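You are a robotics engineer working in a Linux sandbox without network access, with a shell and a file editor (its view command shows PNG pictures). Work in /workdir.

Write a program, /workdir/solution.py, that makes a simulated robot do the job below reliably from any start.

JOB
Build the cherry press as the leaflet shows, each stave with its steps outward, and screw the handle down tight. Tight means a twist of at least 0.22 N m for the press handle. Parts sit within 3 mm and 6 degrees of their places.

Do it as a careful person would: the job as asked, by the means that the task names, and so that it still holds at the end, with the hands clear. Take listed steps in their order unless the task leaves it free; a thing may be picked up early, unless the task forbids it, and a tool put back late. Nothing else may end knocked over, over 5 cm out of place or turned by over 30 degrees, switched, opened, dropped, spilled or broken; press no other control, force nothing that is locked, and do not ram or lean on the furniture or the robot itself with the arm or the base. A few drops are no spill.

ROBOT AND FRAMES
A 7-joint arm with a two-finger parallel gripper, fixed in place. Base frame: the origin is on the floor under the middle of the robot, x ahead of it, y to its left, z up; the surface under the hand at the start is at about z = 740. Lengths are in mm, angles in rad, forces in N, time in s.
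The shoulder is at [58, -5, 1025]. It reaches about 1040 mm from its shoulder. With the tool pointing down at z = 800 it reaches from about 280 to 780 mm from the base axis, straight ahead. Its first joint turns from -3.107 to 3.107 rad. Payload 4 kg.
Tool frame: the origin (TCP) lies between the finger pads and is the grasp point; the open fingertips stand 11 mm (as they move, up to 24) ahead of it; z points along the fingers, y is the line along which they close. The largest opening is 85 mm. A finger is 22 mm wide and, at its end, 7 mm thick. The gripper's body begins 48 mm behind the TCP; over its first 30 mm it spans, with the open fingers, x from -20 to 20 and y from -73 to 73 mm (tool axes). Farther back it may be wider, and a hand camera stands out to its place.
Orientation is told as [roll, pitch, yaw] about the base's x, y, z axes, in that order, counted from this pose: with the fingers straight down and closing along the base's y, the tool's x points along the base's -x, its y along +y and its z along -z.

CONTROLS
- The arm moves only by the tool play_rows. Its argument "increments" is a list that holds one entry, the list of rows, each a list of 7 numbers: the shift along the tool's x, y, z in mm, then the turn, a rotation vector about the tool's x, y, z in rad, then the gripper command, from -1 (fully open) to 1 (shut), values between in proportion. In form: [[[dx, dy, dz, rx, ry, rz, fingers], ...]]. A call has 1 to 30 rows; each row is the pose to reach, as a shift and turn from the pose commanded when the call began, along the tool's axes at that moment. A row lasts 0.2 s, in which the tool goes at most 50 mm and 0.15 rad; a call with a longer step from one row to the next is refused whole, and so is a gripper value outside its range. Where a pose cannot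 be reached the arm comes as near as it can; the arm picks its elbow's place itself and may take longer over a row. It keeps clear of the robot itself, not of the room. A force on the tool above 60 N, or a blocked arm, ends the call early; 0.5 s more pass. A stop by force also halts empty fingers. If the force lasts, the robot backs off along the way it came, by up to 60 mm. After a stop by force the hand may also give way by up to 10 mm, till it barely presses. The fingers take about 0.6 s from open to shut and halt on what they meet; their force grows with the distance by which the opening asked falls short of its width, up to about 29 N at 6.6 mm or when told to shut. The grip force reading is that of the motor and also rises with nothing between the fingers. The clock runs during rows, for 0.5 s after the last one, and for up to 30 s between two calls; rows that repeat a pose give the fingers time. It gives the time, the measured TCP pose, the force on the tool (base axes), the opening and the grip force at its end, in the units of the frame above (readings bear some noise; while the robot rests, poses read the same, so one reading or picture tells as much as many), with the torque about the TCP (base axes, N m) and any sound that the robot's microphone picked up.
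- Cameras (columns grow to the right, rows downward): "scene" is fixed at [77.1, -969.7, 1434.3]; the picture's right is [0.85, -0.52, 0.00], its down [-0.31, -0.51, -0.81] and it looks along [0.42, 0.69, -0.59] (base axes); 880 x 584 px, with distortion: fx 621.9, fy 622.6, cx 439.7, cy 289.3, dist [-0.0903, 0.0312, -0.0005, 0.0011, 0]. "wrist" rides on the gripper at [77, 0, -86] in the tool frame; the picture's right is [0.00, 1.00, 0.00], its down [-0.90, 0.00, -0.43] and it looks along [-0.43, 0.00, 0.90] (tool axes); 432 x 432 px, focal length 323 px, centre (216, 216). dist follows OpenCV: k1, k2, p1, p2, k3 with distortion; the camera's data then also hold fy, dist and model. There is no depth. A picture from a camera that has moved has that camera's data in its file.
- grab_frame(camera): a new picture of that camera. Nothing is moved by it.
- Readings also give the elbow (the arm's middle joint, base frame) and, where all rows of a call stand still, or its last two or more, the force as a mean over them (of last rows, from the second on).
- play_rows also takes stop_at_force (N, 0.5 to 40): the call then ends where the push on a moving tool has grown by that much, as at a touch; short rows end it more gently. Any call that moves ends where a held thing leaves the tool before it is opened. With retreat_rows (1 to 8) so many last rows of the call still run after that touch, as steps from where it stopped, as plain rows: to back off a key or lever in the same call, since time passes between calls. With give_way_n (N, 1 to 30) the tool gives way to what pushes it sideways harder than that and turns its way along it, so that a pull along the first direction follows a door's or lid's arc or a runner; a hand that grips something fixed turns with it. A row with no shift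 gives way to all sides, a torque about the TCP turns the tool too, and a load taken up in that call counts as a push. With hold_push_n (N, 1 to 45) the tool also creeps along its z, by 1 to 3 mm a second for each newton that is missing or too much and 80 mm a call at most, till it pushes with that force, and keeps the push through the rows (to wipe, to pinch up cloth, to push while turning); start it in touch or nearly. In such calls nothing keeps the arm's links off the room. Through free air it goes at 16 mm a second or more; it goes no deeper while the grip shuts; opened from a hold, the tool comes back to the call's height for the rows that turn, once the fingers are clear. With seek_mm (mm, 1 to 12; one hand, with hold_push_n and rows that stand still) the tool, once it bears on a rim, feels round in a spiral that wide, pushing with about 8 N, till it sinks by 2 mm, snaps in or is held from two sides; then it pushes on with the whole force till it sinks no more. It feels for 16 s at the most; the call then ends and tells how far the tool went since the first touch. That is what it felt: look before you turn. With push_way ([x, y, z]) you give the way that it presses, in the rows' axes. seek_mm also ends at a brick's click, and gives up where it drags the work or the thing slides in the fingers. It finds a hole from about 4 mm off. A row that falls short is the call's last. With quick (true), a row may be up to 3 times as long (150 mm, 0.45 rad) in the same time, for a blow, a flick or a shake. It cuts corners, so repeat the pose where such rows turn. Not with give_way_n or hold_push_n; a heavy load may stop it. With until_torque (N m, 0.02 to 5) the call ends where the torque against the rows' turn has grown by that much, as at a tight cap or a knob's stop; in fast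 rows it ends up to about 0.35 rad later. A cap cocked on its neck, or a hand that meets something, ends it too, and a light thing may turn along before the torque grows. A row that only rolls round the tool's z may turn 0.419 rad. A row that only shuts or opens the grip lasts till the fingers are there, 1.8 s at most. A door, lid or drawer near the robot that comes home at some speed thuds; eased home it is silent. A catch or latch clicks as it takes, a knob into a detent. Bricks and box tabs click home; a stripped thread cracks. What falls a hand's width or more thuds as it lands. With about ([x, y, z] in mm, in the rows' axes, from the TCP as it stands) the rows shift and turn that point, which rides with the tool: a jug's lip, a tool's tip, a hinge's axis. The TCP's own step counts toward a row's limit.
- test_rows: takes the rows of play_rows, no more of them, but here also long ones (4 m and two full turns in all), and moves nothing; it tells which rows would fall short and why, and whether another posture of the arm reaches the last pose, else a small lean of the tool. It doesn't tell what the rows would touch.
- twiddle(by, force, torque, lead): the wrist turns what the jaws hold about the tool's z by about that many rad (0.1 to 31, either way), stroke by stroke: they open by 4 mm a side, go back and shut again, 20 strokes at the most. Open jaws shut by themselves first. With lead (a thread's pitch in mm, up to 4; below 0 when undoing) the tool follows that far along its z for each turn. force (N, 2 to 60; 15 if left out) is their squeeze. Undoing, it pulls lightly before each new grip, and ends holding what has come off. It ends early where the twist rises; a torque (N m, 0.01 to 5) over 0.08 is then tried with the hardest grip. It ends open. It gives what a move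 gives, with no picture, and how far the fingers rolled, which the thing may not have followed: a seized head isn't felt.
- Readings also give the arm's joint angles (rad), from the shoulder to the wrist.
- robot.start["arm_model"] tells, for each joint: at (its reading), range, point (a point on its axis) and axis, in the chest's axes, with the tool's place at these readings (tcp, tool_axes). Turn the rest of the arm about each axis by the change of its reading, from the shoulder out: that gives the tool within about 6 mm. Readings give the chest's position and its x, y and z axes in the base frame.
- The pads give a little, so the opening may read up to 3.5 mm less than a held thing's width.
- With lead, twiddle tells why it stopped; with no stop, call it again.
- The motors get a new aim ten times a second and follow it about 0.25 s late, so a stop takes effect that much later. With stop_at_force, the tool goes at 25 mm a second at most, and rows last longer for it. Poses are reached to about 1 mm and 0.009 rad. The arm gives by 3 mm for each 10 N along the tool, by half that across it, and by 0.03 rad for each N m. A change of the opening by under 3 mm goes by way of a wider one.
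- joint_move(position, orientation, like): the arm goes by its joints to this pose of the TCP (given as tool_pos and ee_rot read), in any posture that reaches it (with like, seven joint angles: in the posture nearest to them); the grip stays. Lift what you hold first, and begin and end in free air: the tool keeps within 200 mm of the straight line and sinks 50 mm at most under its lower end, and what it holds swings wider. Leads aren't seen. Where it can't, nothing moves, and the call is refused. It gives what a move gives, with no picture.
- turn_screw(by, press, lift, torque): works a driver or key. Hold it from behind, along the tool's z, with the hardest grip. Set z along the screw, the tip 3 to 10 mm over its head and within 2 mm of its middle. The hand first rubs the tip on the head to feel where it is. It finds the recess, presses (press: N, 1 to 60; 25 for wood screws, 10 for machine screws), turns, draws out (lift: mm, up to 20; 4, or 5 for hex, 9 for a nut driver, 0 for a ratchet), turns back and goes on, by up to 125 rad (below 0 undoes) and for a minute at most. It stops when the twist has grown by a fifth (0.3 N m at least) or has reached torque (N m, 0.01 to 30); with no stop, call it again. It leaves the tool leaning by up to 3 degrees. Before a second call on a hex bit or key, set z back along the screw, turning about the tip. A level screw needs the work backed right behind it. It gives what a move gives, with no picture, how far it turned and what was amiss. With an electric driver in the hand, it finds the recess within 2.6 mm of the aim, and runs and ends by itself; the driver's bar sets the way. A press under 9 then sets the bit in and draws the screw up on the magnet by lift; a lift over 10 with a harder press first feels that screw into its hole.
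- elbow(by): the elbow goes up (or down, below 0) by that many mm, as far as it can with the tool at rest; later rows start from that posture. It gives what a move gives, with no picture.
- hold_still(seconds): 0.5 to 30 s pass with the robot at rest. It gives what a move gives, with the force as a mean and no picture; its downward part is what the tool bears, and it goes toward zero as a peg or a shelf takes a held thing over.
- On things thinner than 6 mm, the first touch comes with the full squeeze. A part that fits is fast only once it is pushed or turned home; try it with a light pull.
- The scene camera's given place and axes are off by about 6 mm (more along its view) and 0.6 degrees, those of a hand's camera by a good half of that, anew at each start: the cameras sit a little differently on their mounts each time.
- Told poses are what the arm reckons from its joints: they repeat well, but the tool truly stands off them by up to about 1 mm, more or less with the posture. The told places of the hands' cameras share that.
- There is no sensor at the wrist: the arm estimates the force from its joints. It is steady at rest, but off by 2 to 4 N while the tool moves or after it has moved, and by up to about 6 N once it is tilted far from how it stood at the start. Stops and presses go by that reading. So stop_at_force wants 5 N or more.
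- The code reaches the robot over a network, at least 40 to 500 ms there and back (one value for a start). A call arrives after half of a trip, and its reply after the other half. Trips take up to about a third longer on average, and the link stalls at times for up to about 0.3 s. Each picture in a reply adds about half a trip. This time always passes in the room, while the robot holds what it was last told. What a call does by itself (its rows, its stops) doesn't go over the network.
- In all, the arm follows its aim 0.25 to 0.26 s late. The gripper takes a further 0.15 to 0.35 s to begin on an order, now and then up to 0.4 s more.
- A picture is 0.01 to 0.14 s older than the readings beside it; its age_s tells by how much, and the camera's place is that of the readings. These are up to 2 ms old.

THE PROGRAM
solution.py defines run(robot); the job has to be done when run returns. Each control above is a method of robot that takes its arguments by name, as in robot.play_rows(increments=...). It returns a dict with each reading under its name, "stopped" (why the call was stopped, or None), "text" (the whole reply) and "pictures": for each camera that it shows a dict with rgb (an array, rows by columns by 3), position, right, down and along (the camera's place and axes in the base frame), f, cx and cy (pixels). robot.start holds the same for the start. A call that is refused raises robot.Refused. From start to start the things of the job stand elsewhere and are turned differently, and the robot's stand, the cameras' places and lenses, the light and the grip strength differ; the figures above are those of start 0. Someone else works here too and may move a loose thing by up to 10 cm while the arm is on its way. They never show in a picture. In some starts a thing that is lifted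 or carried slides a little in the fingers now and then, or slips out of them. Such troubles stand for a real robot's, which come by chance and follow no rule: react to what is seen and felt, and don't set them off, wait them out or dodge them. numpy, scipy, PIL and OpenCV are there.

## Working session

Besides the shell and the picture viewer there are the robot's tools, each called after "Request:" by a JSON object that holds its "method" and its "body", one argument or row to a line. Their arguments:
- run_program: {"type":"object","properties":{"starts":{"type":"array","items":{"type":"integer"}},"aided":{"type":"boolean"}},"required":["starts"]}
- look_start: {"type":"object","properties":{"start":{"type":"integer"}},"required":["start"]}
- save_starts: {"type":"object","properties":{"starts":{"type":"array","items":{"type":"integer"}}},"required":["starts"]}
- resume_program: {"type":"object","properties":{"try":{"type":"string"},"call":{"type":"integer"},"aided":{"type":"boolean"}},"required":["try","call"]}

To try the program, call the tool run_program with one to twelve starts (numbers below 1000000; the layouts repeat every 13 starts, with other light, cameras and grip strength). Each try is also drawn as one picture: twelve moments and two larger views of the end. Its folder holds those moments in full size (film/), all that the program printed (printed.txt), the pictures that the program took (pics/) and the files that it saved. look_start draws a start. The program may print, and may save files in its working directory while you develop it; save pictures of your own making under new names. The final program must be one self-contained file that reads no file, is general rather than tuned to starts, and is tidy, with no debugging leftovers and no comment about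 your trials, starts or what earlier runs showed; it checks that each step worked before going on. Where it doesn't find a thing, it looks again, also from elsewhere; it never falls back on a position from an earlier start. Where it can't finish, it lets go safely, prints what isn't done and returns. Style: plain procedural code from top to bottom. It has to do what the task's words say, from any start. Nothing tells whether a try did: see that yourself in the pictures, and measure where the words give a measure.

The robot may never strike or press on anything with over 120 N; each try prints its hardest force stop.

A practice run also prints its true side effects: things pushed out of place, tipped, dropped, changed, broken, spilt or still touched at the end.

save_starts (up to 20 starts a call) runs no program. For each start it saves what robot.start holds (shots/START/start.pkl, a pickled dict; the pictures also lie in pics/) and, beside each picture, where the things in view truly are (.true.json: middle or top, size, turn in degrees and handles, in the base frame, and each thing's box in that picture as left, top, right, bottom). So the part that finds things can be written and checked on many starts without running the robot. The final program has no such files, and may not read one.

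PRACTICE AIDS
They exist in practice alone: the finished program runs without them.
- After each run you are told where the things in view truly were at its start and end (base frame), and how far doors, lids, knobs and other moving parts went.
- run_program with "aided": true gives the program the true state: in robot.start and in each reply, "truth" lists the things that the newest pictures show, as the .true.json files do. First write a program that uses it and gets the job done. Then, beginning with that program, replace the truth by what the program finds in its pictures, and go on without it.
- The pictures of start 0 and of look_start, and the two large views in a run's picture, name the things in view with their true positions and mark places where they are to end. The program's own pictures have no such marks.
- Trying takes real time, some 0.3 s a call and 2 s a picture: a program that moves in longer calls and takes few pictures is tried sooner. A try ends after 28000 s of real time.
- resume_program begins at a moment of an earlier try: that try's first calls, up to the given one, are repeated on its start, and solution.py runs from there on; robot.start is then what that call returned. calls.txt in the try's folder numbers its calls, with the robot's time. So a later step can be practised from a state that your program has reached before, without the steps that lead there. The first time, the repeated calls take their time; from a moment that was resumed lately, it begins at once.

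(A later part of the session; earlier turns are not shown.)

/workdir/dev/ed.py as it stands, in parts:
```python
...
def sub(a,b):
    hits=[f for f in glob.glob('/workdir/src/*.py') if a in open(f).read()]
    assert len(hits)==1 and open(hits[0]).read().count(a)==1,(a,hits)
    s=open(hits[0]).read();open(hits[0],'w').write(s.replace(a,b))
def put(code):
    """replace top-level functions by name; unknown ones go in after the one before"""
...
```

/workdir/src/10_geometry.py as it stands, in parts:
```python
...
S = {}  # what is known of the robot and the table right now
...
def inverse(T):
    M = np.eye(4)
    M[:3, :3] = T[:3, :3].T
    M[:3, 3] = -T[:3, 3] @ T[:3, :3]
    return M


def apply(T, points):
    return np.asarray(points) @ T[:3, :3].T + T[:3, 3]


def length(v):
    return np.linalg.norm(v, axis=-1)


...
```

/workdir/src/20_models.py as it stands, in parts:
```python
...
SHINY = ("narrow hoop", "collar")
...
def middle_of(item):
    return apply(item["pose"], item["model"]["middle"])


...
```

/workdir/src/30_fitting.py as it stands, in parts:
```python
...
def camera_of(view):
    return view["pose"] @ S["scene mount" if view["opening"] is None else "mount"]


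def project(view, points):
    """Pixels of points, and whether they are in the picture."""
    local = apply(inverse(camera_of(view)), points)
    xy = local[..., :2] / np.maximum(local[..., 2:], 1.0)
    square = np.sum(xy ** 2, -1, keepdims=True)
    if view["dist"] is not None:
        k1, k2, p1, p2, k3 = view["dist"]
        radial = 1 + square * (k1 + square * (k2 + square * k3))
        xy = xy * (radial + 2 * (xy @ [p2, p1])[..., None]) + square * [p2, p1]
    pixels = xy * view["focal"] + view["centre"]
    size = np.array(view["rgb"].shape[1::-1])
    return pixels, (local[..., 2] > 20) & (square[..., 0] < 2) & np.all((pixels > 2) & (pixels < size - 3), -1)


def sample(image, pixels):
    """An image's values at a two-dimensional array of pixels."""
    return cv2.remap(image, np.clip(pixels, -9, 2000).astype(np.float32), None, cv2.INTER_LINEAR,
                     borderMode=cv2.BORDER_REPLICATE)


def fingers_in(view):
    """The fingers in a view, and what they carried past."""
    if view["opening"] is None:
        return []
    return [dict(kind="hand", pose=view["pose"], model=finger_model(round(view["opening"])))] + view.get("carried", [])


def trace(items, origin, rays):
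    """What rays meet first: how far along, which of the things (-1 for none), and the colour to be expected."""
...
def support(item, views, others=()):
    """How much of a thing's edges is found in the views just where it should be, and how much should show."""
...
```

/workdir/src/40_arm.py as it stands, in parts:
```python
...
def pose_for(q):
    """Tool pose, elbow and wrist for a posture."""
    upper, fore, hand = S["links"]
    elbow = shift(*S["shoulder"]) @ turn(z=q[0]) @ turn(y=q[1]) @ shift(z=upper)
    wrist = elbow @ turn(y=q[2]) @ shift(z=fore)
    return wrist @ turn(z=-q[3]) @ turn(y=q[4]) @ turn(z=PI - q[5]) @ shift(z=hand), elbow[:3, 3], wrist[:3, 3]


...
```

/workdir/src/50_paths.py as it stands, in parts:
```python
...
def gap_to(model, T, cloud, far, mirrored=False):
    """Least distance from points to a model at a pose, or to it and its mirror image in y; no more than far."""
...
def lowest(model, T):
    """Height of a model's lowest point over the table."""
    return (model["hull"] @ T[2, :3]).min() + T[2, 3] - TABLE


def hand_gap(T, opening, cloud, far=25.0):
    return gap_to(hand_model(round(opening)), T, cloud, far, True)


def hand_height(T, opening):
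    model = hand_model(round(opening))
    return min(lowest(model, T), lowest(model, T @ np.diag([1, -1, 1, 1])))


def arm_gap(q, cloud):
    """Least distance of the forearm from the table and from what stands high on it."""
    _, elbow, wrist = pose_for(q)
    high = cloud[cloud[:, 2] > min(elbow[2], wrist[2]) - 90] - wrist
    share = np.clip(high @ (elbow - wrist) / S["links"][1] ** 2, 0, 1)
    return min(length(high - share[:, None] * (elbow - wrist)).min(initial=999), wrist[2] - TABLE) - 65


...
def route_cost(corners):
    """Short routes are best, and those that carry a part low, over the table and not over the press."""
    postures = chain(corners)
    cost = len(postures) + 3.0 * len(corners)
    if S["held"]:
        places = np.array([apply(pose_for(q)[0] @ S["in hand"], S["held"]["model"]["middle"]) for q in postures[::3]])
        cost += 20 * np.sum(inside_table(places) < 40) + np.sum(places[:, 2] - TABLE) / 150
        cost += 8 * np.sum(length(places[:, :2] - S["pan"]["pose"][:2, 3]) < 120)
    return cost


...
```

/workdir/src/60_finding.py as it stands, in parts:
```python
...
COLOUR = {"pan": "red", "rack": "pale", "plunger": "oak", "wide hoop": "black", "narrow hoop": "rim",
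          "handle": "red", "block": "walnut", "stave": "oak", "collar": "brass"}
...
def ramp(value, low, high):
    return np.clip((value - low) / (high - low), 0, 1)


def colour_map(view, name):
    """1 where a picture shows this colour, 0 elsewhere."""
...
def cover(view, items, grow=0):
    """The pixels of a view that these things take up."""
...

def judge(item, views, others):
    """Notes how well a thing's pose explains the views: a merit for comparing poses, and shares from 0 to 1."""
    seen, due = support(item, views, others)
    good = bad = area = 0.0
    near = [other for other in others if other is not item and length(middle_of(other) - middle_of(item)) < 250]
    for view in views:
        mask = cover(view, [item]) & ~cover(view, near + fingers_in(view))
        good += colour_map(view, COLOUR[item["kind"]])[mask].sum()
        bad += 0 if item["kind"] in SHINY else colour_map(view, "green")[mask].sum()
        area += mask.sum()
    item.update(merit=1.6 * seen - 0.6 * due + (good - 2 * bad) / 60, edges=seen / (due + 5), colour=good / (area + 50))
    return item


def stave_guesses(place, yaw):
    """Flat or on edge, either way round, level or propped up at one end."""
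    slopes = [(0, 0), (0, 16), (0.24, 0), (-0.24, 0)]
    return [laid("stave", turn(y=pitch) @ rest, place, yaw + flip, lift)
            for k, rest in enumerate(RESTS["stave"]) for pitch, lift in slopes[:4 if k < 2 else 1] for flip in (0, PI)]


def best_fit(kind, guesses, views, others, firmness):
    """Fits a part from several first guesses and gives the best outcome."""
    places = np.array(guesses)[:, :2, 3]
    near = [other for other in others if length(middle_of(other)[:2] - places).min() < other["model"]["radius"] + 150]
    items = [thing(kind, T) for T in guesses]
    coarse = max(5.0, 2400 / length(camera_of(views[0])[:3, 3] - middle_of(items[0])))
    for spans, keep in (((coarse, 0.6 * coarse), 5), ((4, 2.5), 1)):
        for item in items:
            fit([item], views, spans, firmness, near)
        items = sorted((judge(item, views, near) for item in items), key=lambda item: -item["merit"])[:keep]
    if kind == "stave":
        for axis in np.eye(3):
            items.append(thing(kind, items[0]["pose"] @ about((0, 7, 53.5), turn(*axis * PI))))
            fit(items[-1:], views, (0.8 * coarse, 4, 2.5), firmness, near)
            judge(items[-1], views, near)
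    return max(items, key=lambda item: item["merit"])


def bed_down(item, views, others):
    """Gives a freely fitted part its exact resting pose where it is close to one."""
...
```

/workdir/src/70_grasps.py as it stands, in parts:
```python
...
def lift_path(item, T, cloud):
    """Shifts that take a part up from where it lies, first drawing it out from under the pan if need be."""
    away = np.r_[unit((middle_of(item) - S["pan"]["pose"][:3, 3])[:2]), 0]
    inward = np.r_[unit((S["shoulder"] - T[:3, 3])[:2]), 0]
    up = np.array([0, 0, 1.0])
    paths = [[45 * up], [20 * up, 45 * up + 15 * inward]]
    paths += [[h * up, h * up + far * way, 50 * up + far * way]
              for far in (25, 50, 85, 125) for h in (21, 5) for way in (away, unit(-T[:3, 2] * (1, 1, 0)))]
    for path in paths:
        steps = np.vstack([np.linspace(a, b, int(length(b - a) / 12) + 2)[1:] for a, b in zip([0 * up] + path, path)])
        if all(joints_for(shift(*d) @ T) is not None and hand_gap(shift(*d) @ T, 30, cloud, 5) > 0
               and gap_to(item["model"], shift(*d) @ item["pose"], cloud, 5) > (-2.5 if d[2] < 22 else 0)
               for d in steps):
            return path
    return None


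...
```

```bash
cd /workdir && cat src/75_pushes.py src/80_skills.py src/90_main.py
```

```text
# ---------------------------------------------------------------- pushing a part that cannot be gripped

def pushed(item, point, way, far):
    """The poses that a part goes through on the table as a point of it is pushed along, 5 mm apart."""
    poses, middle = [item["pose"]], middle_of(item)
    for k in range(far // 5):
        arm = (point + 5 * k * way - middle) * (1, 1, 0)
        spin = np.cross(arm, 5 * way)[2] / ((0.55 * item["model"]["radius"]) ** 2 + arm @ arm)
        step = shift(*5 * way) @ about(point + 5 * k * way, turn(z=spin))
        poses.append(step @ poses[-1])
        middle = apply(step, middle)
    return [pose for pose in poses if difference(pose, poses[0])[1] < 62 * DEG]


def push_start(point, way, far, cloud, own):
    """A pose of the shut hand, just behind a point of a part, from which it can push that far, and its cost."""
    bearings = [heading(point - S["shoulder"])]
    if length((point - S["pan"]["pose"][:3, 3])[:2]) < 150:
        bearings += [heading(S["pan"]["pose"][:3, 3] - point), heading(way)]
    for lean, bearing, roll in itertools.product((0, 20, 32, 44, 52, 59), bearings, (0, None, PI / 2, -PI / 2)):
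        attitude = turn(z=bearing) @ turn(y=-lean * DEG) @ turn(z=(heading(way) - bearing if roll is None else roll) + PI)
        for back in (14, 20, 27, 36):
            T = shift(*point - back * way) @ attitude @ DOWN @ shift(z=-fingertip(0))
            T = shift(z=3.5 - hand_height(T, 0)) @ T
            if joints_for(T) is None or apply(T, (0, 0, fingertip(0)))[2] > TABLE + 15:
                break
            if hand_gap(T, 0, own, 5) < 2.5:
                continue
            line = [shift(*way * step) @ T for step in np.arange(0, far + 10, 8)]
            if all(joints_for(P) is not None and hand_gap(P, 0, cloud, 5) > 1.5 for P in line):
                entry = way_out(T, 0, np.vstack([cloud, own]), 1.5)
                if entry is not None:
                    return dict(tool=T, entry=entry, cost=(lean / 50) ** 2)
            break
    return None


def plan_push(item):
    """The push that leaves a part easiest to grip."""
    middle, own = middle_of(item), apply(item["pose"], skin_of(item["kind"]))
    cloud, firm = around(cloud_without(item), middle), around(cloud_without(*loose()), middle)
    options = []
    for angle, share in itertools.product(range(0, 360, 30), (0.12, 0.3, 0.5, 0.7, 0.88)):
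        way, aside = turn(z=angle * DEG + heading(item["pose"][:, 2 if item["kind"] == "stave" else 0]))[:3, :2].T
        lane = own[np.abs(own @ aside - (own @ aside).min() - share * np.ptp(own @ aside)) < 8]
        point = lane[lane @ way < (lane @ way).min() + 2].mean(0)
        poses = pushed(item, point, way, 100)
        gaps = np.array([[gap_to(item["model"], pose, points, 20) for points in (firm, cloud)] for pose in poses])
        jammed = np.logical_or.accumulate(gaps < np.minimum(gaps[0], 0) - 2.5)
        for count in {min(len(poses) - 1, most) for most in (4, 8, 14, 20)}:
            place = apply(poses[count], item["model"]["middle"])
            if not jammed[count, 0] and inside_table(place) > min(45, inside_table(middle)):
                cost = 3 * jammed[count, 1] - gaps[count, 1] / 15 + ((length((place - S["shoulder"])[:2]) - 560) / 150) ** 2
                cost += count / 15 + max(0, 160 - length((place - S["pan"]["pose"][:3, 3])[:2])) / 10
                options.append((cost, point, way, 5 * count, poses[count]))
    best, checks = dict(cost=99), 0
    for cost, point, way, far, pose in sorted(options, key=lambda option: option[0]):
        start = cost < best["cost"] and checks < 60 and push_start(point, way, far, cloud, own)
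        if start:
            checks += 1
            later = thing(item["kind"], pose)
            usable = (grasp for grasp in grasps_of(later) if check_grasp(later, grasp, cloud))
            cost += start["cost"] + DEAD_END / (1 + len(list(itertools.islice(usable, 8)))) - DEAD_END / 9
            if cost < best["cost"]:
                best = dict(start, cost=cost, way=way, far=far, pose=pose)
    return best if "way" in best else None


def nudge(item):
    """Pushes a part along the table with the shut fingers."""
    push = plan_push(item)
    report("push", push and (push["cost"], push["way"], push["far"]))
    if push is None:
        return
    T = push["tool"]
    back_out(0)
    if travel(shift(*push["entry"]) @ T):
        if creep([(shift(*8 * unit(push["entry"])) @ T, 5), (T, 3)], 8):
            if creep([(shift(*(push["far"] + 5) * push["way"]) @ T, 5)], 10):
                item["pose"] = push["pose"]
            glide(shift(*-4 * push["way"]) @ S["aim"], 0.3)
        glide(shift(*(push["entry"] + (0, 0, 45)) / 2) @ S["aim"], 0.4)


# ---------------------------------------------------------------- handling parts

def report(*words):
    pass


def creep(corners, force):
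    """Moves slowly through (pose, mm a row) corners, or till the push has grown by that force."""
    poses = [S["aim"]]
    for T, step in corners:
        gap, angle = difference(poses[-1], T)
        poses += between(poses[-1], T, int(max(gap / step, angle / 0.05)) + 1)
    return play(poses[1:], stop_at_force=force)


def refit(item, view, firmness):
    """A copy of a thing, fitted to one more view."""
    others = things_without(item) + ([S["held"]] if S["held"] and S["held"] is not item else [])
    fresh = thing(item["kind"], item["pose"])
    fit([fresh], [view], (7, 4, 2.5, 2), firmness, others)
    return judge(fresh, [view], others)


def squared_up(hold):
    """The nearest hold that has the gripped faces flat on both pads."""
    across = (hold @ S["way"]["axes"])[:3, 1]
    if S["way"]["flat"]:
        hold = about((0, 0, 15), turn(*np.cross(across * np.sign(across[1]), [0, 1, 0]))) @ hold
    return shift(y=-(hold @ S["way"]["axes"])[1, 3]) @ hold


def still_held():
    if S["held"] and S["opening"] < max(1.5, 0.45 * S["way"]["width"]):
        print(f"The {S['held']['kind']} slipped out of the fingers.")
        S["held"] = None
    return S["held"] is not None


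def check_hold():
    """Finds how the held part sits in the fingers. Gives the view, or None if the part is gone."""
    if not still_held():
        return None
    item, view, hold = S["held"], snapshot(), squared_up(S["in hand"])
    tool, slack = view["pose"], 0.004 if S["way"]["flat"] else 0.08
    item["pose"] = tool @ hold
    fresh = refit(item, view, leeway((2, 0.3, 2), (slack, 0.1, slack), tool))
    if fresh["edges"] < GOOD[item["kind"]]:
        guesses = [tool @ shift(x, 0, z) @ about((0, 0, 15), turn(y=angle)) @ hold
                   for x, z in ((0, 0), (0, 6), (6, 0), (-6, 0)) for angle in (0, 0.15, -0.15, 0.35, -0.35)]
        slid = best_fit(item["kind"], guesses, [view], S["things"], leeway((8, 0.3, 8), (slack, 0.3, slack), tool))
        if slid["edges"] > fresh["edges"] + 0.08 and slid["merit"] > fresh["merit"]:
            report("slid", fresh["edges"], fresh["merit"], slid["merit"])
            fresh = slid
    item.update(fresh)
    S["in hand"] = inverse(tool) @ fresh["pose"]
    report("hold", fresh["edges"], apply(S["in hand"], item["model"]["middle"]) - apply(hold, item["model"]["middle"]), rotation_vector(S["in hand"] @ inverse(hold)) / DEG, S["opening"])
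    return view


def pick(item, grasp):
    """Takes up a part, unless it is no longer where it was. Tells whether it is held."""
    T, way, width = grasp["tool"], grasp["entry"]["way"], grasp["way"]["width"]
    back_out(grasp["entry"]["opening"])
    if not travel(shift(*way) @ T):
        return False
    fresh = refit(item, snapshot(), leeway((2, 2, 0.05), (1e-3, 1e-3, 0.03)))
    offset = middle_of(fresh) - middle_of(item)
    report("pregrasp", fresh["edges"], fresh["colour"], offset)
    if fresh["edges"] < 0.42 or length(offset) > 4:
        return False
    T = shift(*offset) @ T
    if creep([(shift(*8 * unit(way)) @ T, 5), (T, 3)], 8):
        set_fingers(0)
        if width - 4.5 < S["opening"] < width + 2.5 and S["opening"] > 1.5:
            forget(item)
            S.update({"held": item, "way": grasp["way"], "in hand": inverse(S["tool"]) @ T @ grasp["hold"]})
            play(paced([T] + [shift(*step) @ T for step in grasp["lift"]], 0.3))
            return check_hold() is not None
        report("bad grip", S["opening"], width)
        set_fingers(max(grasp["entry"]["opening"], S["opening"] + 6))
    glide(shift(*way) @ T, 0.5)
    return False


def plan_delivery(goals):
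    """The best of some goals for the part as it is held now, and the hand's way out from there."""
    cloud, here = cloud_without(), posture_now()
    costs = [delivery_cost(S["way"], S["in hand"], target, here) for target in goals]
    options = [(cost + target.get("later", 3), cost, target) for cost, target in zip(costs, goals) if cost is not None]
    best = 99, None, None
    for outlook, cost, target in sorted(options, key=lambda option: option[0]):
        leave = outlook < best[0] and check_delivery(S["held"]["kind"], S["way"], S["in hand"], target, cloud)
        if leave and cost + leave["cost"] < best[0]:
            best = cost + leave["cost"], target, leave
    return best[1:]


def let_go(leave):
    item = S["held"]
    play([S["tool"]])
    item["pose"] = S["tool"] @ S["in hand"]
    set_fingers(leave["opening"])
    S["things"].append(item)
    S["held"] = None
    glide(shift(*leave["way"]) @ S["aim"], 0.4)


def sight_goal(target, view):
    """A goal's pose as this view shows it; None if its fixture is not where it was."""
    fixture = target["fixture"]
    if fixture is None:
        return target["pose"]
    seen = refit(fixture, view, leeway((2, 2, 1), (0.003, 0.003, 0.02)))
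    pose = seen["pose"] @ target["seat"]
    report("fixture", seen["edges"], pose[:3, 3] - target["pose"][:3, 3], rotation_vector(pose @ inverse(target["pose"])) / DEG)
    if seen["edges"] < (0.55 if fixture is S["pan"] else 0.7) or difference(pose, target["pose"])[0] > 4:
        return None
    set_pose(fixture, shift(*seen["pose"][:2, 3], TABLE) @ turn(z=heading(seen["pose"][:, 0])))
    return pose


def hover_over(target):
    """Brings the held part over a goal, looking at both before going in close. Gives the goal's pose as seen there."""
    hold = S["in hand"]
    T = shift(z=target["drop"] + 25) @ target["pose"] @ inverse(hold)
    outside = free_air(T, cloud_without())
    if outside is None or not travel(outside):
        return None
    for close in [True] if outside is T else [False, True]:
        view = (not close or outside is T or glide(T, 0.45)) and check_hold()
        gap, angle = difference(inverse(hold), inverse(S["in hand"]))
        if not view or gap > 3 or angle > 3 * DEG:
            return None
        pose = sight_goal(target, view)
        if pose is None and (close or support(target["fixture"], [view], S["things"])[1] > 80):
            relocate(target["fixture"])
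            return None
    return pose


def let_down(pose, drop):
    """Lets the held part down into a pose. Tells whether it is seen to be there."""
    T, item = pose @ inverse(S["in hand"]), S["held"]
    glide(shift(z=drop + 5) @ T, 0.4)
    corners = [(shift(z=drop - 5) @ T, 2.5), (shift(z=4) @ T, 5)] if drop > 15 else []
    creep(corners + [(shift(z=-4) @ T, 2.5)], 9)
    report("down", S["tool"][:3, 3] - T[:3, 3], S["reply"]["force"])
    if check_hold() is None:
        return False
    off = apply(item["pose"], item["model"]["hull"]) - apply(pose, item["model"]["hull"])
    return off[:, 2].max() < 4


def deliver(goals):
    """Brings the held part to the best of some goals, still holding it. Gives that goal and the way out, or None."""
    offsets = [(0, 0), (0, 0), (1.2, 0), (-1.2, 0), (0, 1.2), (0, -1.2)]
    for _ in range(8):
        goals = [dict(target, pose=target["fixture"]["pose"] @ target["seat"]) if target["fixture"] else target
                 for target in goals]
        target, leave = plan_delivery(goals) if offsets and still_held() else (None, None)
        if target is None:
            break
        before = S["aim"]
        pose = hover_over(target)
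        if pose is None:
            goals = [other for other in goals if other is not target or S["aim"] is not before]
            continue
        above = S["tool"][2, 3]
        if let_down(shift(*offsets.pop(0)) @ pose, target["drop"]):
            return target, leave
        glide(shift(z=max(5, above - S["tool"][2, 3])) @ S["tool"], 0.3)
    return None, None


def screw_down(handle):
    """Turns the handle, held on the spindle's tip, by half turns till it is tight. Tells whether it is."""
    creep([(shift(z=-4) @ S["aim"], 2)], 8)
    axis, height = S["pan"]["pose"][:3, 3], S["tool"][2, 3]
    lowest_grip, idle, tight = height - (THREAD_START - HANDLE_FOOT), [S["reply"]["moment"][2]], False
    for _ in range(20):
        angle = np.clip(joints_now()[5] + 2, 1.2, 4.5)
        angles = np.linspace(0, angle, int(angle / (0.13 if height > lowest_grip + 1.6 else 0.07)) + 2)[1:]
        free = play([shift(z=-a * LEAD) @ about(axis, turn(z=-a)) @ S["aim"] for a in angles], until_torque=0.5)
        report("turn", free, S["tool"][:3, 3], S["reply"]["force"], S["reply"]["moment"][2], S["opening"])
        for _ in range(0 if free and S["reply"]["moment"][2] - np.median(idle) < 0.4 else 16):
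            tight = S["reply"]["moment"][2] - np.median(idle) > TWIST
            if tight:
                break
            play([about(axis, turn(z=-0.04)) @ S["aim"]] * 2)
            report("twist", S["reply"]["moment"][2], np.median(idle), S["opening"])
        play([S["tool"]])
        set_fingers(52)
        height = max(lowest_grip, height - angle * LEAD)
        T = shift(axis[0], axis[1], height) @ turn(z=heading(-S["tool"][:, 0])) @ DOWN
        glide(shift(z=34) @ T, 0.5)
        if tight:
            break
        idle.append(S["reply"]["moment"][2])
        play([shift(z=34) @ T @ turn(z=-a) for a in np.linspace(0, PI, 10)])
        idle.append(S["reply"]["moment"][2])
        if not creep([(T @ turn(z=-PI), 5)], 10):
            glide(shift(z=34) @ S["aim"], 0.5)
            break
        set_fingers(0)
    handle["pose"] = shift(axis[0], axis[1], TABLE + HANDLE_FOOT) @ turn(z=heading(S["tool"][:, 0]))
    S["things"].append(handle)
    S["held"] = None
    glide(shift(z=25) @ S["aim"], 0.5)
    return tight


# ---------------------------------------------------------------- the job

STEPS = ["stave"] * 8 + ["wide hoop", "narrow hoop", "plunger", "block", "block", "collar", "handle"]


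def checkpoint():
    pass


def choose(kind):
    """The loose part of a kind that is best taken next: one already on its way, else a high one that can be gripped."""
    def rank(item):
        cloud = around(cloud_without(item), middle_of(item))
        free = any(check_grasp(item, grasp, cloud) and grasp["entry"]["cost"] < 2.5 for grasp in grasps_of(item))
        return (30 * item.get("failures", 0) - 100 * item.get("moved", False) - 45 * free - middle_of(item)[2]
                + 200 * max(0, 0.65 - item["edges"]))
    return min(loose(kind), key=rank, default=None)


def set_aside():
    """Stands the held part in the rack or lays it on the table. Gives that goal and the way out, or None."""
    item, cloud = S["held"], cloud_without()
    item["pose"] = S["tool"] @ S["in hand"]
    onward = rack_goals(cloud) if item["kind"] == "stave" else press_goals(item["kind"])
    goals = table_goals(item, cloud, onward)
    attitude = frame(*item["pose"][:3, :3].T)
    places = [apply(target["pose"], item["model"]["middle"]) for target in goals[::12]]
    anyhow = [goal(laid(item["kind"], attitude, place, yaw * DEG, lift), 0, rule_for_table, None)
              for place in places for yaw in range(0, 360, 45) for lift in (0, 8)]
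    for choice in (onward if item["kind"] == "stave" else [], goals, anyhow):
        target, leave = deliver(choice)
        if target:
            return target, leave
    if S["held"]:
        creep([(shift(z=TABLE - S["tool"][2, 3]) @ S["aim"], 5)], 8)
        let_go(dict(opening=S["opening"] + 12, way=(0, 0, 45)))
    return None, None


def find_dropped(item):
    """Looks for a part that has left the hand, first on the table under it."""
    place = apply(S["tool"] @ S["in hand"], item["model"]["middle"])
    item.update(pose=laid(item["kind"], RESTS.get(item["kind"], [UPRIGHT])[0], place, 0), edges=0.65, moved=True)
    S["things"].append(item)


def advance(item):
    """Makes one move with a loose part. Tells whether that put it into the press."""
    plan = plan_for(item)
    report("plan", item, plan and ((plan["goal"]["fixture"] or {}).get("kind"), plan["grasp"]["way"]["name"], plan["cost"]))
    item["failures"] = item.get("failures", 0) + 1
    if plan is None:
        nudge(item)
        return False
    target, leave = deliver(plan["goals"]) if pick(item, plan["grasp"]) else (None, None)
    if target is None and S["held"]:
        report("aside")
        target, leave = set_aside()
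    if target is None:
        if all(item is not other for other in S["things"]):
            find_dropped(item)
        return False
    if item["kind"] == "handle" and target["fixture"]:
        checkpoint()
        S["tight"] = screw_down(item)
        item["seat"] = inverse(S["pan"]["pose"]) @ item["pose"]
        return True
    let_go(leave)
    item.update(moved=True, sure=target["fixture"] is S["rack"])
    if target["fixture"]:
        item["pose"] = target["fixture"]["pose"] @ target["seat"]
    if target["fixture"] is S["pan"]:
        fresh = refit(item, snapshot(), FREE)
        report("left", fresh, middle_of(fresh) - middle_of(item), rotation_vector(inverse(item["pose"]) @ fresh["pose"]) / DEG)
        item["seat"] = target["seat"]
    return "seat" in item


def build_in(kind):
    """Gets one part of a kind into the press. Tells whether that worked."""
    surveys = [0.17, 0.08, 0.25]
    for _ in range(22):
        checkpoint()
        item = choose(kind)
        if item is None or item.get("failures", 0) > 10:
            if not surveys:
                break
            take_stock(surveys.pop(0))
        elif (item.pop("sure", False) or inspect(item)) and advance(item):
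            return True
    return False


def run(robot):
    begin(robot)
    take_stock()
    for kind in STEPS:
        build_in(kind)
```

```bash
cd /workdir && cat dev/harness.py dev/t2.py dev/mk.py dev/ed.py dev/lib.py dev/dry.py dev/sum.py dev/moves.py dev/show.py; ls runs | tail -20
```

```text
# ======== dev harness
import pickle, time, base64, zlib, traceback
np.set_printoptions(precision=1, suppress=True, linewidth=170)
NAMES={'cherry press pan':'pan','oak stave':'stave','wide hoop':'wide hoop','narrow hoop':'narrow hoop','pressing plunger':'plunger','spacer block':'block','thrust collar':'collar','press handle':'handle'}
D = dict(n=0, truth=[], views=[], log=[], t0=time.time(), calls=[])
def _strip(o):
    return {k: v for k, v in o.items() if k != 'model'}
def _state():
    memo = {}
    def c(o):
        if isinstance(o, dict):
            if id(o) not in memo:
                memo[id(o)] = {}
                memo[id(o)].update({k: c(v) for k, v in o.items() if k not in ('model', 'robot')})
            return memo[id(o)]
        if isinstance(o, list): return [c(v) for v in o]
        return o
    return c(S)
def _restore(st):
    S.clear(); S.update(st)
    for it in S['things'] + ([S['held']] if S['held'] else []): it['model'] = model_of(it['kind'])
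class Spy:
    def __init__(s, r): s.r = r; s.start = r.start; s.Refused = r.Refused
    def __getattr__(s, name):
        f = getattr(s.r, name)
        def g(**kw):
            out = f(**kw); D['n'] += 1
            if out.get('truth'): D['truth'] = out['truth']['things'] if isinstance(out['truth'], dict) else out['truth']
            D['calls'].append((D['n'], name, {k: v for k, v in kw.items()}, {k: v for k, v in out.items() if k != 'pictures'}))
            if name == 'grab_frame':
                p = out['pictures'][kw['camera']]
                D['views'].append(dict(n=D['n'], cam=kw['camera'], meta={k: v for k, v in p.items() if k != 'rgb'}, opening=S.get('opening'),
                    things=[_strip(t) for t in S.get('things', [])], held=S.get('held') and _strip(S['held']), hold=S.get('in hand'), mount=S.get('mount'), gain=S.get('hand gain'), truth=D['truth'], png=cv2.imencode('.png', p['rgb'])[1].tobytes()))
            elif out.get('stopped') or 'sound' in out.get('text', ''):
                report('  !', name, out.get('stopped'), out.get('sound') or out.get('sounds') or '')
            return out
        return g
def _vs(it):
    s = '%s e%.2f at%s' % (it['kind'], it.get('edges', 0), middle_of(it).round())
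    c = [t for t in D['truth'] if NAMES.get(t['name']) == it['kind']]
    if c:
        t = min(c, key=lambda t: length(t['centre'] - middle_of(it))); s += ' d%s tilt %.0f/%d' % (middle_of(it) - t['centre'], tilt_of(it['pose']) / DEG, t['tilt'])
    return s
def _fmt(w):
    if isinstance(w, dict) and 'kind' in w: return _vs(w)
    if isinstance(w, (float, np.floating)): return '%.3g' % w
    if isinstance(w, tuple): return '(' + ' '.join(map(_fmt, w)) + ')'
    return str(w)
def report(*words):
    with open('log.txt', 'a') as f: f.write('%d %s\n' % (D['n'], ' '.join(map(_fmt, words))))
def checkpoint():
    pickle.dump(_state(), open('state_%04d.pkl' % D['n'], 'wb')); report('== checkpoint', 'clock', S['reply']['clock'], 'real %.0f cpu %.0f' % (time.time() - D['t0'], time.process_time()))
_run = run
def run(robot):
    spy = Spy(robot)
    try:
        if RESUME:
            _restore(pickle.loads(zlib.decompress(base64.b64decode(RESUME[1])))); D['n'] = RESUME[0]; S['robot'] = spy
            note(spy.hold_still(seconds=0.5))
        dev_main(spy)
    except Exception:
        print(traceback.format_exc()[-1500:]); report(traceback.format_exc())
    finally:
        checkpoint()
        pickle.dump(D['views'], open('views.pkl', 'wb')); pickle.dump(D['calls'], open('calls.pkl', 'wb'))
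        print('calls', D['n'], 'real %.0f cpu %.0f' % (time.time() - D['t0'], time.process_time()))
def dev_main(robot):
    if not RESUME:
        begin(robot); take_stock()
        report('stock',len(S['things']),min(t['edges'] for t in S['things']))
    for kind in STEPS[len(built()):]:
        if not build_in(kind): print('failed',kind);return
    checkpoint()
#!/usr/bin/env python3
# usage: mk.py TAIL [state.pkl]  -> solution.py with dev harness
import sys,glob,base64,zlib,re,ast
s=''.join(open(f).read() for f in sorted(glob.glob('/workdir/src/*.py')))+open('/workdir/dev/harness.py').read()+open(sys.argv[1]).read()
if len(sys.argv)>2:
    s+='\nRESUME=(%d,%r)\n'%(int(re.findall(r'state_(\d+)',sys.argv[2])[0]),base64.b64encode(zlib.compress(open(sys.argv[2],'rb').read())).decode())
else: s+='\nRESUME=None\n'
ast.parse(s);open('/workdir/solution.py','w').write(s)
import glob
def sub(a,b):
    hits=[f for f in glob.glob('/workdir/src/*.py') if a in open(f).read()]
    assert len(hits)==1 and open(hits[0]).read().count(a)==1,(a,hits)
    s=open(hits[0]).read();open(hits[0],'w').write(s.replace(a,b))
def put(code):
    """replace top-level functions by name; unknown ones go in after the one before"""
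    import re,ast
    prev=None
    lines=code.split('\n')
    for node in ast.parse(code).body:
        text='\n'.join(lines[min([node.lineno]+[d.lineno for d in node.decorator_list])-1:node.end_lineno])
        hit=locate(node.name)
        if hit: f,a,b,L=hit;L[a:b]=[text]
        else: f,a,b,L=locate(prev);L[b:b]=['','',text]
        open(f,'w').write('\n'.join(L));prev=node.name
def locate(name):
    import ast
    for f in glob.glob('/workdir/src/*.py'):
        s=open(f).read()
        for n in ast.parse(s).body:
            if isinstance(n,ast.FunctionDef) and n.name==name: return f,min([n.lineno]+[d.lineno for d in n.decorator_list])-1,n.end_lineno,s.split('\n')
def drop(name):
    f,a,b,L=locate(name);L[a:b+2]=[];open(f,'w').write('\n'.join(L))
import glob,time,json,os,sys
exec(open('/workdir/dev/util.py').read())
for _f in sorted(glob.glob('/workdir/src/*.py')): exec(compile(open(_f).read(),_f,'exec'))
S['mount']=TOLD_MOUNT.copy()
exec(open('/workdir/dev/draw.py').read())
S['scene mount']=np.eye(4)
def load_run(d):
    global VIEWS
    VIEWS={v['n']:v for v in pickle.load(open(d+'/views.pkl','rb'))}
def load_state(p):
    S.clear();S.update(pickle.load(open(p,'rb')))
    for it in S['things']+([S['held']] if S['held'] else []): it['model']=model_of(it['kind'])
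def get_view(n):
    r=VIEWS[n];p=dict(r['meta'],rgb=cv2.imdecode(np.frombuffer(r['png'],np.uint8),1))
    if r['gain'] is not None: S['hand gain']=r['gain']
    S['mount']=r['mount']
    v=make_view(p,r['opening'] if r['cam']=='wrist' else None)
    v['things']=[dict(t,model=model_of(t['kind'])) for t in r['things']];v['truth']=r['truth']
    v['held']=r['held'] and dict(r['held'],model=model_of(r['held']['kind']),pose=v['pose']@r['hold'])
    return v
# dry.py STATE [seed]: the whole job with a perfect kinematic robot and perfect sight
exec(open('/workdir/dev/lib.py').read())
np.set_printoptions(precision=0,suppress=True,linewidth=150)
load_state(sys.argv[1]);seed=int(sys.argv[2]) if len(sys.argv)>2 else 0
OUT=[];V=os.environ.get('V')
def report(*w):
    if V: print(*[('%s%s'%(x['kind'],middle_of(x)) if isinstance(x,dict) else x) for x in w])
    if w[0]=='plan': OUT.append(w[1]['kind'][:2]+('>'+{None:'T','rack':'R','pan':'P'}[w[2][0]]+('%.0f'%w[2][2] if w[2][2]>8 else '') if w[2] else '>none%s'%middle_of(w[1])[:2]))
    elif w[0] in('no route','no entry','no way out','aside'): OUT.append('['+w[0]+']')
    elif w[0]=='push': OUT.append('[push %s]'%(w[1] and round(w[1][0])))
def _at(T):
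    S['aim']=S['tool']=T;q=joints_for(T,.5)
    if q is None or joints_for(T,.12) is None: OUT.append('[REACH]')
    if q is not None: S['reply']['joint angles']=np.insert(q,2,0)
    return True
def play(poses,**o): return _at(poses[-1])
def swing_to(q): return _at(pose_for(q)[0])
def snapshot(): return dict(pose=S['tool'],opening=S['opening'])
def set_fingers(o): S['opening']=S.pop('expect') if o==0 and 'expect' in S else o
_pick=pick
def pick(item,g):
    S['expect']=g['way']['width'];r=_pick(item,g);S.pop('expect',0);return r
def refit(item,view,f): return dict(thing(item['kind'],item['pose']),edges=.9,colour=.9,merit=100)
def let_down(pose,*a): return _at(pose@inverse(S['in hand']))
def inspect(item):
    back_out(max(48,S['opening']));views=[]
    for slant in(20,35):
        v=look_at(landmarks(item),140+1.3*item['model']['radius'],slant,views,[item]);views+=[v] if v else []
    if len(views)<2: OUT.append('[noview]')
    return item
def take_stock(*a): OUT.append('[survey]');return True
def screw_down(h): h['pose']=S['pan']['pose']@shift(z=194);S['things'].append(h);S['held']=None;return True
if os.path.exists('dev/dry2.py'): exec(open('dev/dry2.py').read())
if seed:
    rng=np.random.default_rng(seed)
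    for it in loose():
        for _ in range(200):
            c=middle_of(it)+np.r_[rng.uniform(-70,70,2),0];rests=RESTS.get(it['kind'],[UPRIGHT])
            P=laid(it['kind'],rests[0 if rng.random()<float(os.environ.get('UP',.75)) else rng.integers(len(rests))],c,rng.uniform(0,7))
            if inside_table(c)>35 and length((c-S['shoulder'])[:2])<920 and gap_to(it['model'],P,cloud_without(it),9)>3: it['pose']=P;break
t0=time.time();res='OK'
for kind in STEPS[len(built()):]:
    if not build_in(kind):
        res='FAIL '+kind;pickle.dump(S,open('/tmp/dry_%s_%d.pkl'%(sys.argv[1].split('/')[-1][:-4],seed),'wb'));break
print(sys.argv[1].split('/')[-1],seed,res,'%.0fs'%(time.time()-t0),' '.join(OUT).replace('st>R st>P','ok')[:int(os.environ.get('W',330))])
# one-line-per-event digest of run logs
import sys,glob,re
for d in [x for a in sys.argv[1:] for x in sorted(glob.glob('/workdir/runs/'+a),key=lambda p:int(p.split('start')[1]))]:
    L=open(d+'/log.txt').read().split('\n');out=[]
    for l in L:
        w=l.split()
        if len(w)<2: continue
        if w[1]=='plan':
            m=re.search(r'\((\w+) (\w+) ([\d.e-]+)\)$',l);out.append(w[0]+':'+w[2][:2]+('>'+{'None':'T','rack':'R','pan':'P'}[m[1]] if m else '>none'))
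        elif w[1]=='left': out[-1]+='+'
        elif w[1] in('push','slid','bad','stock','lost','redo'): out.append('['+' '.join(w[1:3])+']')
        elif w[1]=='down':
            z=float(re.search(r'\[(.*?)\]',l)[1].split()[2])
            if z>2: out.append('[hi%.0f]'%z)
    print(d.split('/')[-1],'L%d'%(int(d.split('start')[1])%13),' '.join(out))
# moves.py RUNGLOB : things that moved while not gripped
import sys,glob,pickle,numpy as np
from scipy.optimize import linear_sum_assignment as lsa
np.set_printoptions(precision=0,suppress=True)
for d in [x for a in sys.argv[1:] for x in sorted(glob.glob('/workdir/runs/'+a),key=lambda p:int(p.split('start')[1]))]:
    C=[c for c in pickle.load(open(d+'/calls.pkl','rb')) if 'tool_pos' in c[3] and c[3].get('truth')];out=[]
    for (n0,_,_,r0),(n,name,kw,r) in zip(C,C[1:]):
        A,B=r0['truth'],r['truth']
        M=np.array([[np.linalg.norm(np.subtract(a['centre'],b['centre']))**.5+99*(a['name']!=b['name']) for b in B] for a in A])
        grip=r0['finger_force']>15 and r0['grip_width']>2
        h=min(range(len(A)),key=lambda i:np.linalg.norm(np.subtract(A[i]['centre'],r0['tool_pos']))-70*('hoop' in A[i]['name'] and r0['grip_width']<8.5)+99*('pan' in A[i]['name'])) if grip else -1
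        for i,j in zip(*lsa(M)):
            if 2<M[i,j]<99 and (i!=h or r['grip_width']<2):
                out.append('%d%s:%s%s%s'%(n,name[0],A[i]['name'].split()[-1],'DROP' if i==h else '',str(np.subtract(B[j]['centre'],A[i]['centre'])).replace('.','').replace('  ',' ')))
    print(d.split('/')[-1],' '.join(out))
# show.py RUN n n n ... [-raw] [-s scale]
exec(open('/workdir/dev/lib.py').read())
a=sys.argv[1:];d=glob.glob('runs/'+a[0])[0];raw='-raw' in a;sc=float(a[a.index('-s')+1]) if '-s' in a else 1
ns=[int(x) for x in a[1:a.index('-s') if '-s' in a else None] if x.isdigit()]
load_run(d);load_state(sorted(glob.glob(d+'/state_*'))[-1])
ims=[];ns=[min(VIEWS,key=lambda k:abs(k-n)) for n in ns]
for n in ns:
    v=get_view(n); its=v['things']+([v['held']] if v['held'] else [])
    ims.append(draw(v,[] if raw else its,crop=False,sc=sc))
mont(ims,min(len(ims),3 if len(ims) in(5,6,9) else 4),'v/a.png',labels=ns)
014_start10
014_start11
014_start2
014_start3
014_start4
014_start5
014_start6
014_start7
014_start8
014_start9
015_start0
015_start1
015_start12
015_start2
015_start3
015_start4
015_start5
015_start7
015_start8
015_start9
```

```bash
cd /workdir && cat > /tmp/e1.py <<'EOF'
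exec(open('/workdir/dev/ed.py').read())
put('''
def project(view, points):
    """Pixels of points, and whether they are in the picture."""
    local = apply(inverse(camera_of(view)), points)
    xy = local[..., :2] / np.maximum(local[..., 2:], 1.0)
    square = np.sum(xy ** 2, -1, keepdims=True)
    if view["dist"] is not None:
        k1, k2, p1, p2, k3 = view["dist"]
        radial = 1 + square * (k1 + square * (k2 + square * k3))
        xy = xy * (radial + 2 * (xy @ [p2, p1])[..., None]) + square * [p2, p1]
    pixels = xy * view["focal"] + view["centre"]
    size = np.array(view["rgb"].shape[1::-1])
    return pixels, (local[..., 2] > 20) & (square[..., 0] < 2) & np.all((pixels > 2) & (pixels < size - 3), -1)


def rays_through(view, pixels):
    """The hand camera's place, and its rays through some pixels."""
    camera = camera_of(view)
    return camera[:3, 3], np.c_[(pixels - view["centre"]) / view["focal"], np.ones(len(pixels))] @ camera[:3, :3].T
''')
put('''
def judge(item, views, others):
    """Notes how well a thing's pose explains the views: a merit for comparing poses, and shares from 0 to 1."""
    seen, due = support(item, views, others)
    colour, good, bad, area = COLOUR[item["kind"]], 0.0, 0.0, 0.0
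    near = [other for other in others if other is not item and length(middle_of(other) - middle_of(item)) < 250]
    alike = [other for other in near if COLOUR[other["kind"]] == colour]
    for view in views:
        pixels = np.argwhere(cover(view, [item]) & ~cover(view, alike + fingers_in(view)))
        step = 1 + len(pixels) // 700
        rows, columns = pixels[::step][trace([item] + near, *rays_through(view, pixels[::step, ::-1]))[1] < 1].T
        good += step * colour_map(view, colour)[rows, columns].sum()
        bad += 0 if item["kind"] in SHINY else step * colour_map(view, "green")[rows, columns].sum()
        area += step * len(rows)
    item.update(merit=1.6 * seen - 0.6 * due + (good - 2 * bad) / 60, edges=seen / (due + 5), colour=good / (area + 50))
    return item


def evidence(kind, view, known):
    """For every third pixel: how much it speaks for one more part of a kind, and the depth of the known things."""
    shown, items = cv2.blur(colour_map(view, COLOUR[kind]), (3, 3))[::3, ::3], known + fingers_in(view)
    depth, owner, _ = trace(items, *rays_through(view, 3 * np.argwhere(shown > -1)[:, ::-1]))
    alike = [COLOUR.get(item["kind"], "black") == COLOUR[kind] or kind.endswith("hoop") for item in items] + [False]
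    alike = ndimage.binary_dilation(np.array(alike)[owner].reshape(shown.shape))
    worth = np.where(alike, 0 if kind.endswith("hoop") else 0.5 * shown - 0.4, 2 * shown - 1)
    return np.dstack([worth, np.minimum(depth, 3000).reshape(shown.shape)]).astype(np.float32)


def clearance(q, cloud):
    """Least distance of the arm, the hand and what it holds from everything else, up to 25 mm.

    Height over the table counts for less, so that they also pass over a part that has been moved unseen.
    """
    T = pose_for(q)[0]
    gaps = [hand_gap(T, S["opening"], cloud), 0.43 * hand_height(T, S["opening"]), arm_gap(q, cloud)]
    if S["held"]:
        model, pose = S["held"]["model"], T @ S["in hand"]
        gaps += [gap_to(model, pose, cloud, 25.0), 0.5 * lowest(model, pose)]
    return min(gaps)
''')
sub('cost += 8 * np.sum(length(places[:, :2] - S["pan"]["pose"][:2, 3]) < 120)','cost += 20 * np.sum(ramp(length(places[:, :2] - S["pan"]["pose"][:2, 3]), 190, 110))')
sub('''    up = np.array([0, 0, 1.0])
    paths = [[45 * up]''','''    up, touch = np.array([0, 0, 1.0]), min(0, gap_to(item["model"], item["pose"], cloud, 5) - 1)
    paths = [[45 * up]''')
sub('> (-2.5 if d[2] < 22 else 0)','> min(touch, -2.5 if d[2] < 22 else 0)')
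EOF
python3 /tmp/e1.py; grep -h -A12 "plan wide\|plan narrow" runs/015_start7/log.txt | grep -v checkpoint | tail -32 | cut -c1-170; grep -h " left " runs/015_start*/log.txt | cut -c1-150 | shuf -n 25
```

```text
542 plan wide hoop e0.82 at[541.  13. 748.] d[-0.1 -0.1 -0. ] tilt 0/0 (pan lug 0.785)
545 pregrasp 0.74 0.476 [-0.4  0.   0. ]
549 hold 0.688 [-1.5  0.   2. ] [ 0.  -0.9  0. ] 6.8
554 hold 0.644 [-0.4 -0.   0.6] [-0.   0.1 -0. ] 6.8
554 fixture 0.751 [-0.1  0.8 -0.4] [ 0.  -0.  -0.4]
556 hold 0.732 [ 0.4  0.  -0.5] [0. 0. 0.] 6.8
556 fixture 0.712 [-0.3  0.6 -0.3] [ 0.1 -0.  -0.4]
558 down [ 0.2  0.  -3. ] [1.1, 0.8, 3.0]
559 slid 0.331 1.66 9.66
559 hold 0.442 [ 3.2 -0.1 18.6] [-0.   4.5  0. ] 6.8
563 left wide hoop e0.65 at[571. 273. 828.] d[ 0.4  1.  -2.4] tilt 1/0 [ 2.   1.9 -2.4] [ 0.4 -0.7 -0.1]
569 plan narrow hoop e0.82 at[706. 123. 748.] d[-0.9 -0.3 -0.1] tilt 0/0 (pan lug 0.331)
572 pregrasp 0.818 0.261 [-0.2  0.  -0. ]
576 hold 0.712 [-0.7 -0.   0.8] [ 0.  -0.3 -0. ] 6.8
580 hold 0.655 [ 0.1 -0.   0.3] [ 0.   0.2 -0. ] 6.8
580 fixture 0.737 [-0.   0.2 -0.3] [-0. -0.  0.]
582 hold 0.737 [ 0.5  0.  -0.5] [ 0.   0.1 -0. ] 6.8
582 fixture 0.734 [ 0.   0.2 -0.3] [-0.  0.  0.]
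584 down [ 0.3  0.3 -0.5] [2.3, 0.3, 5.2]
585 hold 0.779 [ 0.3 -0.1 -0.2] [-0.1  0.2  0. ] 6.8
589 left narrow hoop e0.90 at[569. 273. 874.] d[-0.6  0.8 -1.1] tilt 0/0 [ 0.1  1.6 -1.1] [ 0.   0.3 -0.3]
594 plan plunger e0.87 at[879. -20. 789.] d[-0.6  0.2 -0.6] tilt 0/0 (None stem 18.2)
599 pregrasp 0.811 0.357 [ 0.2 -0.2  0. ]
209 left stave e0.52 at[ 574. -233.  844.] d[-0.5  0.4 -1.2] tilt 1/0 [-0.1 -0.1 -0.7] [ 0.   1.1 -0.3]
201 left stave e0.69 at[575. 440. 844.] d[ 0.4  1.2 -0.5] tilt 1/0 [-0.2  0.4 -0. ] [ 0.2 -0.5 -0.6]
102 left stave e0.69 at[350. 419. 843.] d[ 1.  -1.2 -1.6] tilt 1/0 [ 1.5 -0.3 -1.1] [ 0.1 -0.7 -0.4]
589 left narrow hoop e0.90 at[569. 273. 874.] d[-0.6  0.8 -1.1] tilt 0/0 [ 0.1  1.6 -1.1] [ 0.   0.3 -0.3]
314 left stave e0.52 at[ 540. -133.  845.] d[ 0.2  0.5 -0.4] tilt 0/0 [-0.  -0.6  0.1] [-0.1  0.1  0.2]
363 left stave e0.65 at[488. 383. 845.] d[0.2 0.9 0.1] tilt 0/0 [1.  1.2 0.6] [-0.1  0.4 -0. ]
546 left stave e0.70 at[431. 414. 841.] d[-0.  -0.5 -3.9] tilt 1/0 [-0.5 -0.1 -3.4] [-0.1  0.7 -0.3]
239   ! joint_move the held thing left the tool; the commanded pose is now the measured one 
140 left stave e0.65 at[611. 310. 842.] d[-0.8  0.3 -2.6] tilt 1/0 [-0.8  1.5 -2.1] [ 0.1 -1.  -0.3]
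135 left stave e0.64 at[ 635. -179.  843.] d[-0.1 -0.4 -2. ] tilt 1/0 [-0.1 -0.8 -1.5] [ 0.1  1.  -0.6]
323 left stave e0.60 at[568. 214. 842.] d[ 0.7 -0.6 -2.8] tilt 1/0 [ 1.3  0.  -2.3] [ 0.2 -1.2 -0.7]
280 left stave e0.59 at[472. 434. 843.] d[ 1.1  0.8 -2.3] tilt 0/0 [ 1.1  0.4 -1.8] [ 0.2  0.3 -0.5]
230 left stave e0.56 at[531. 314. 843.] d[-1.3 -0.3 -1.6] tilt 0/0 [-0.3  0.3 -1.1] [ 0.2 -0.4  0.1]
520 left stave e0.70 at[390. 516. 844.] d[ 0.7 -0.7 -1.1] tilt 0/0 [ 0.8  0.3 -0.6] [-0.1 -0.1 -0.6]
389 left stave e0.67 at[446. 460. 843.] d[ 0.2 -0.3 -1.9] tilt 0/0 [-0.7  0.6 -1.4] [0.2 0.  0.1]
469 left stave e0.52 at[573. 327. 843.] d[ 0.  -0.6 -2.3] tilt 2/0 [ 0.8 -1.1 -1.8] [-1.3  1.1 -0.7]
352 left stave e0.55 at[570. 288. 844.] d[-0.6  0.1 -1.3] tilt 1/0 [-0.4  0.3 -0.8] [ 0.2 -0.7  0.7]
326 left stave e0.66 at[513. 420. 844.] d[-0.  -0.5 -1.2] tilt 1/0 [ 0.6  0.2 -0.7] [ 0.2  0.7 -1.2]
190 left stave e0.64 at[ 391. -342.  843.] d[ 0.4  0.2 -1.5] tilt 0/0 [-0.3 -0.3 -1. ] [-0.  -0.2 -0. ]
203 left stave e0.67 at[523. 446. 842.] d[ 1.1  0.6 -3.2] tilt 0/0 [ 0.5  0.7 -2.7] [-0.1  0.1 -1.1]
444 left stave e0.67 at[333. 459. 844.] d[ 0.6 -0.8 -1. ] tilt 0/0 [ 0.5 -0.7 -0.5] [0.1 0.1 0.1]
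226 left stave e0.75 at[430. 419. 842.] d[ 0.1 -0.1 -2.9] tilt 0/0 [ 0.3  0.3 -2.4] [ 0.2 -0.4  0.7]
236 left stave e0.62 at[530. 190. 844.] d[ 0.3 -0.7 -1. ] tilt 0/0 [ 0.5  0.1 -0.5] [ 0.   0.2 -0.4]
680 left stave e0.53 at[450. -40. 845.] d[ 0.1  0.1 -0.4] tilt 0/0 [ 0.5 -0.1  0.1] [ 0.  -0.2 -0. ]
212 left stave e0.54 at[465. -79. 842.] d[-0.8  1.2 -2.6] tilt 1/0 [-1.5  0.9 -2.1] [0.  0.5 0.7]
```

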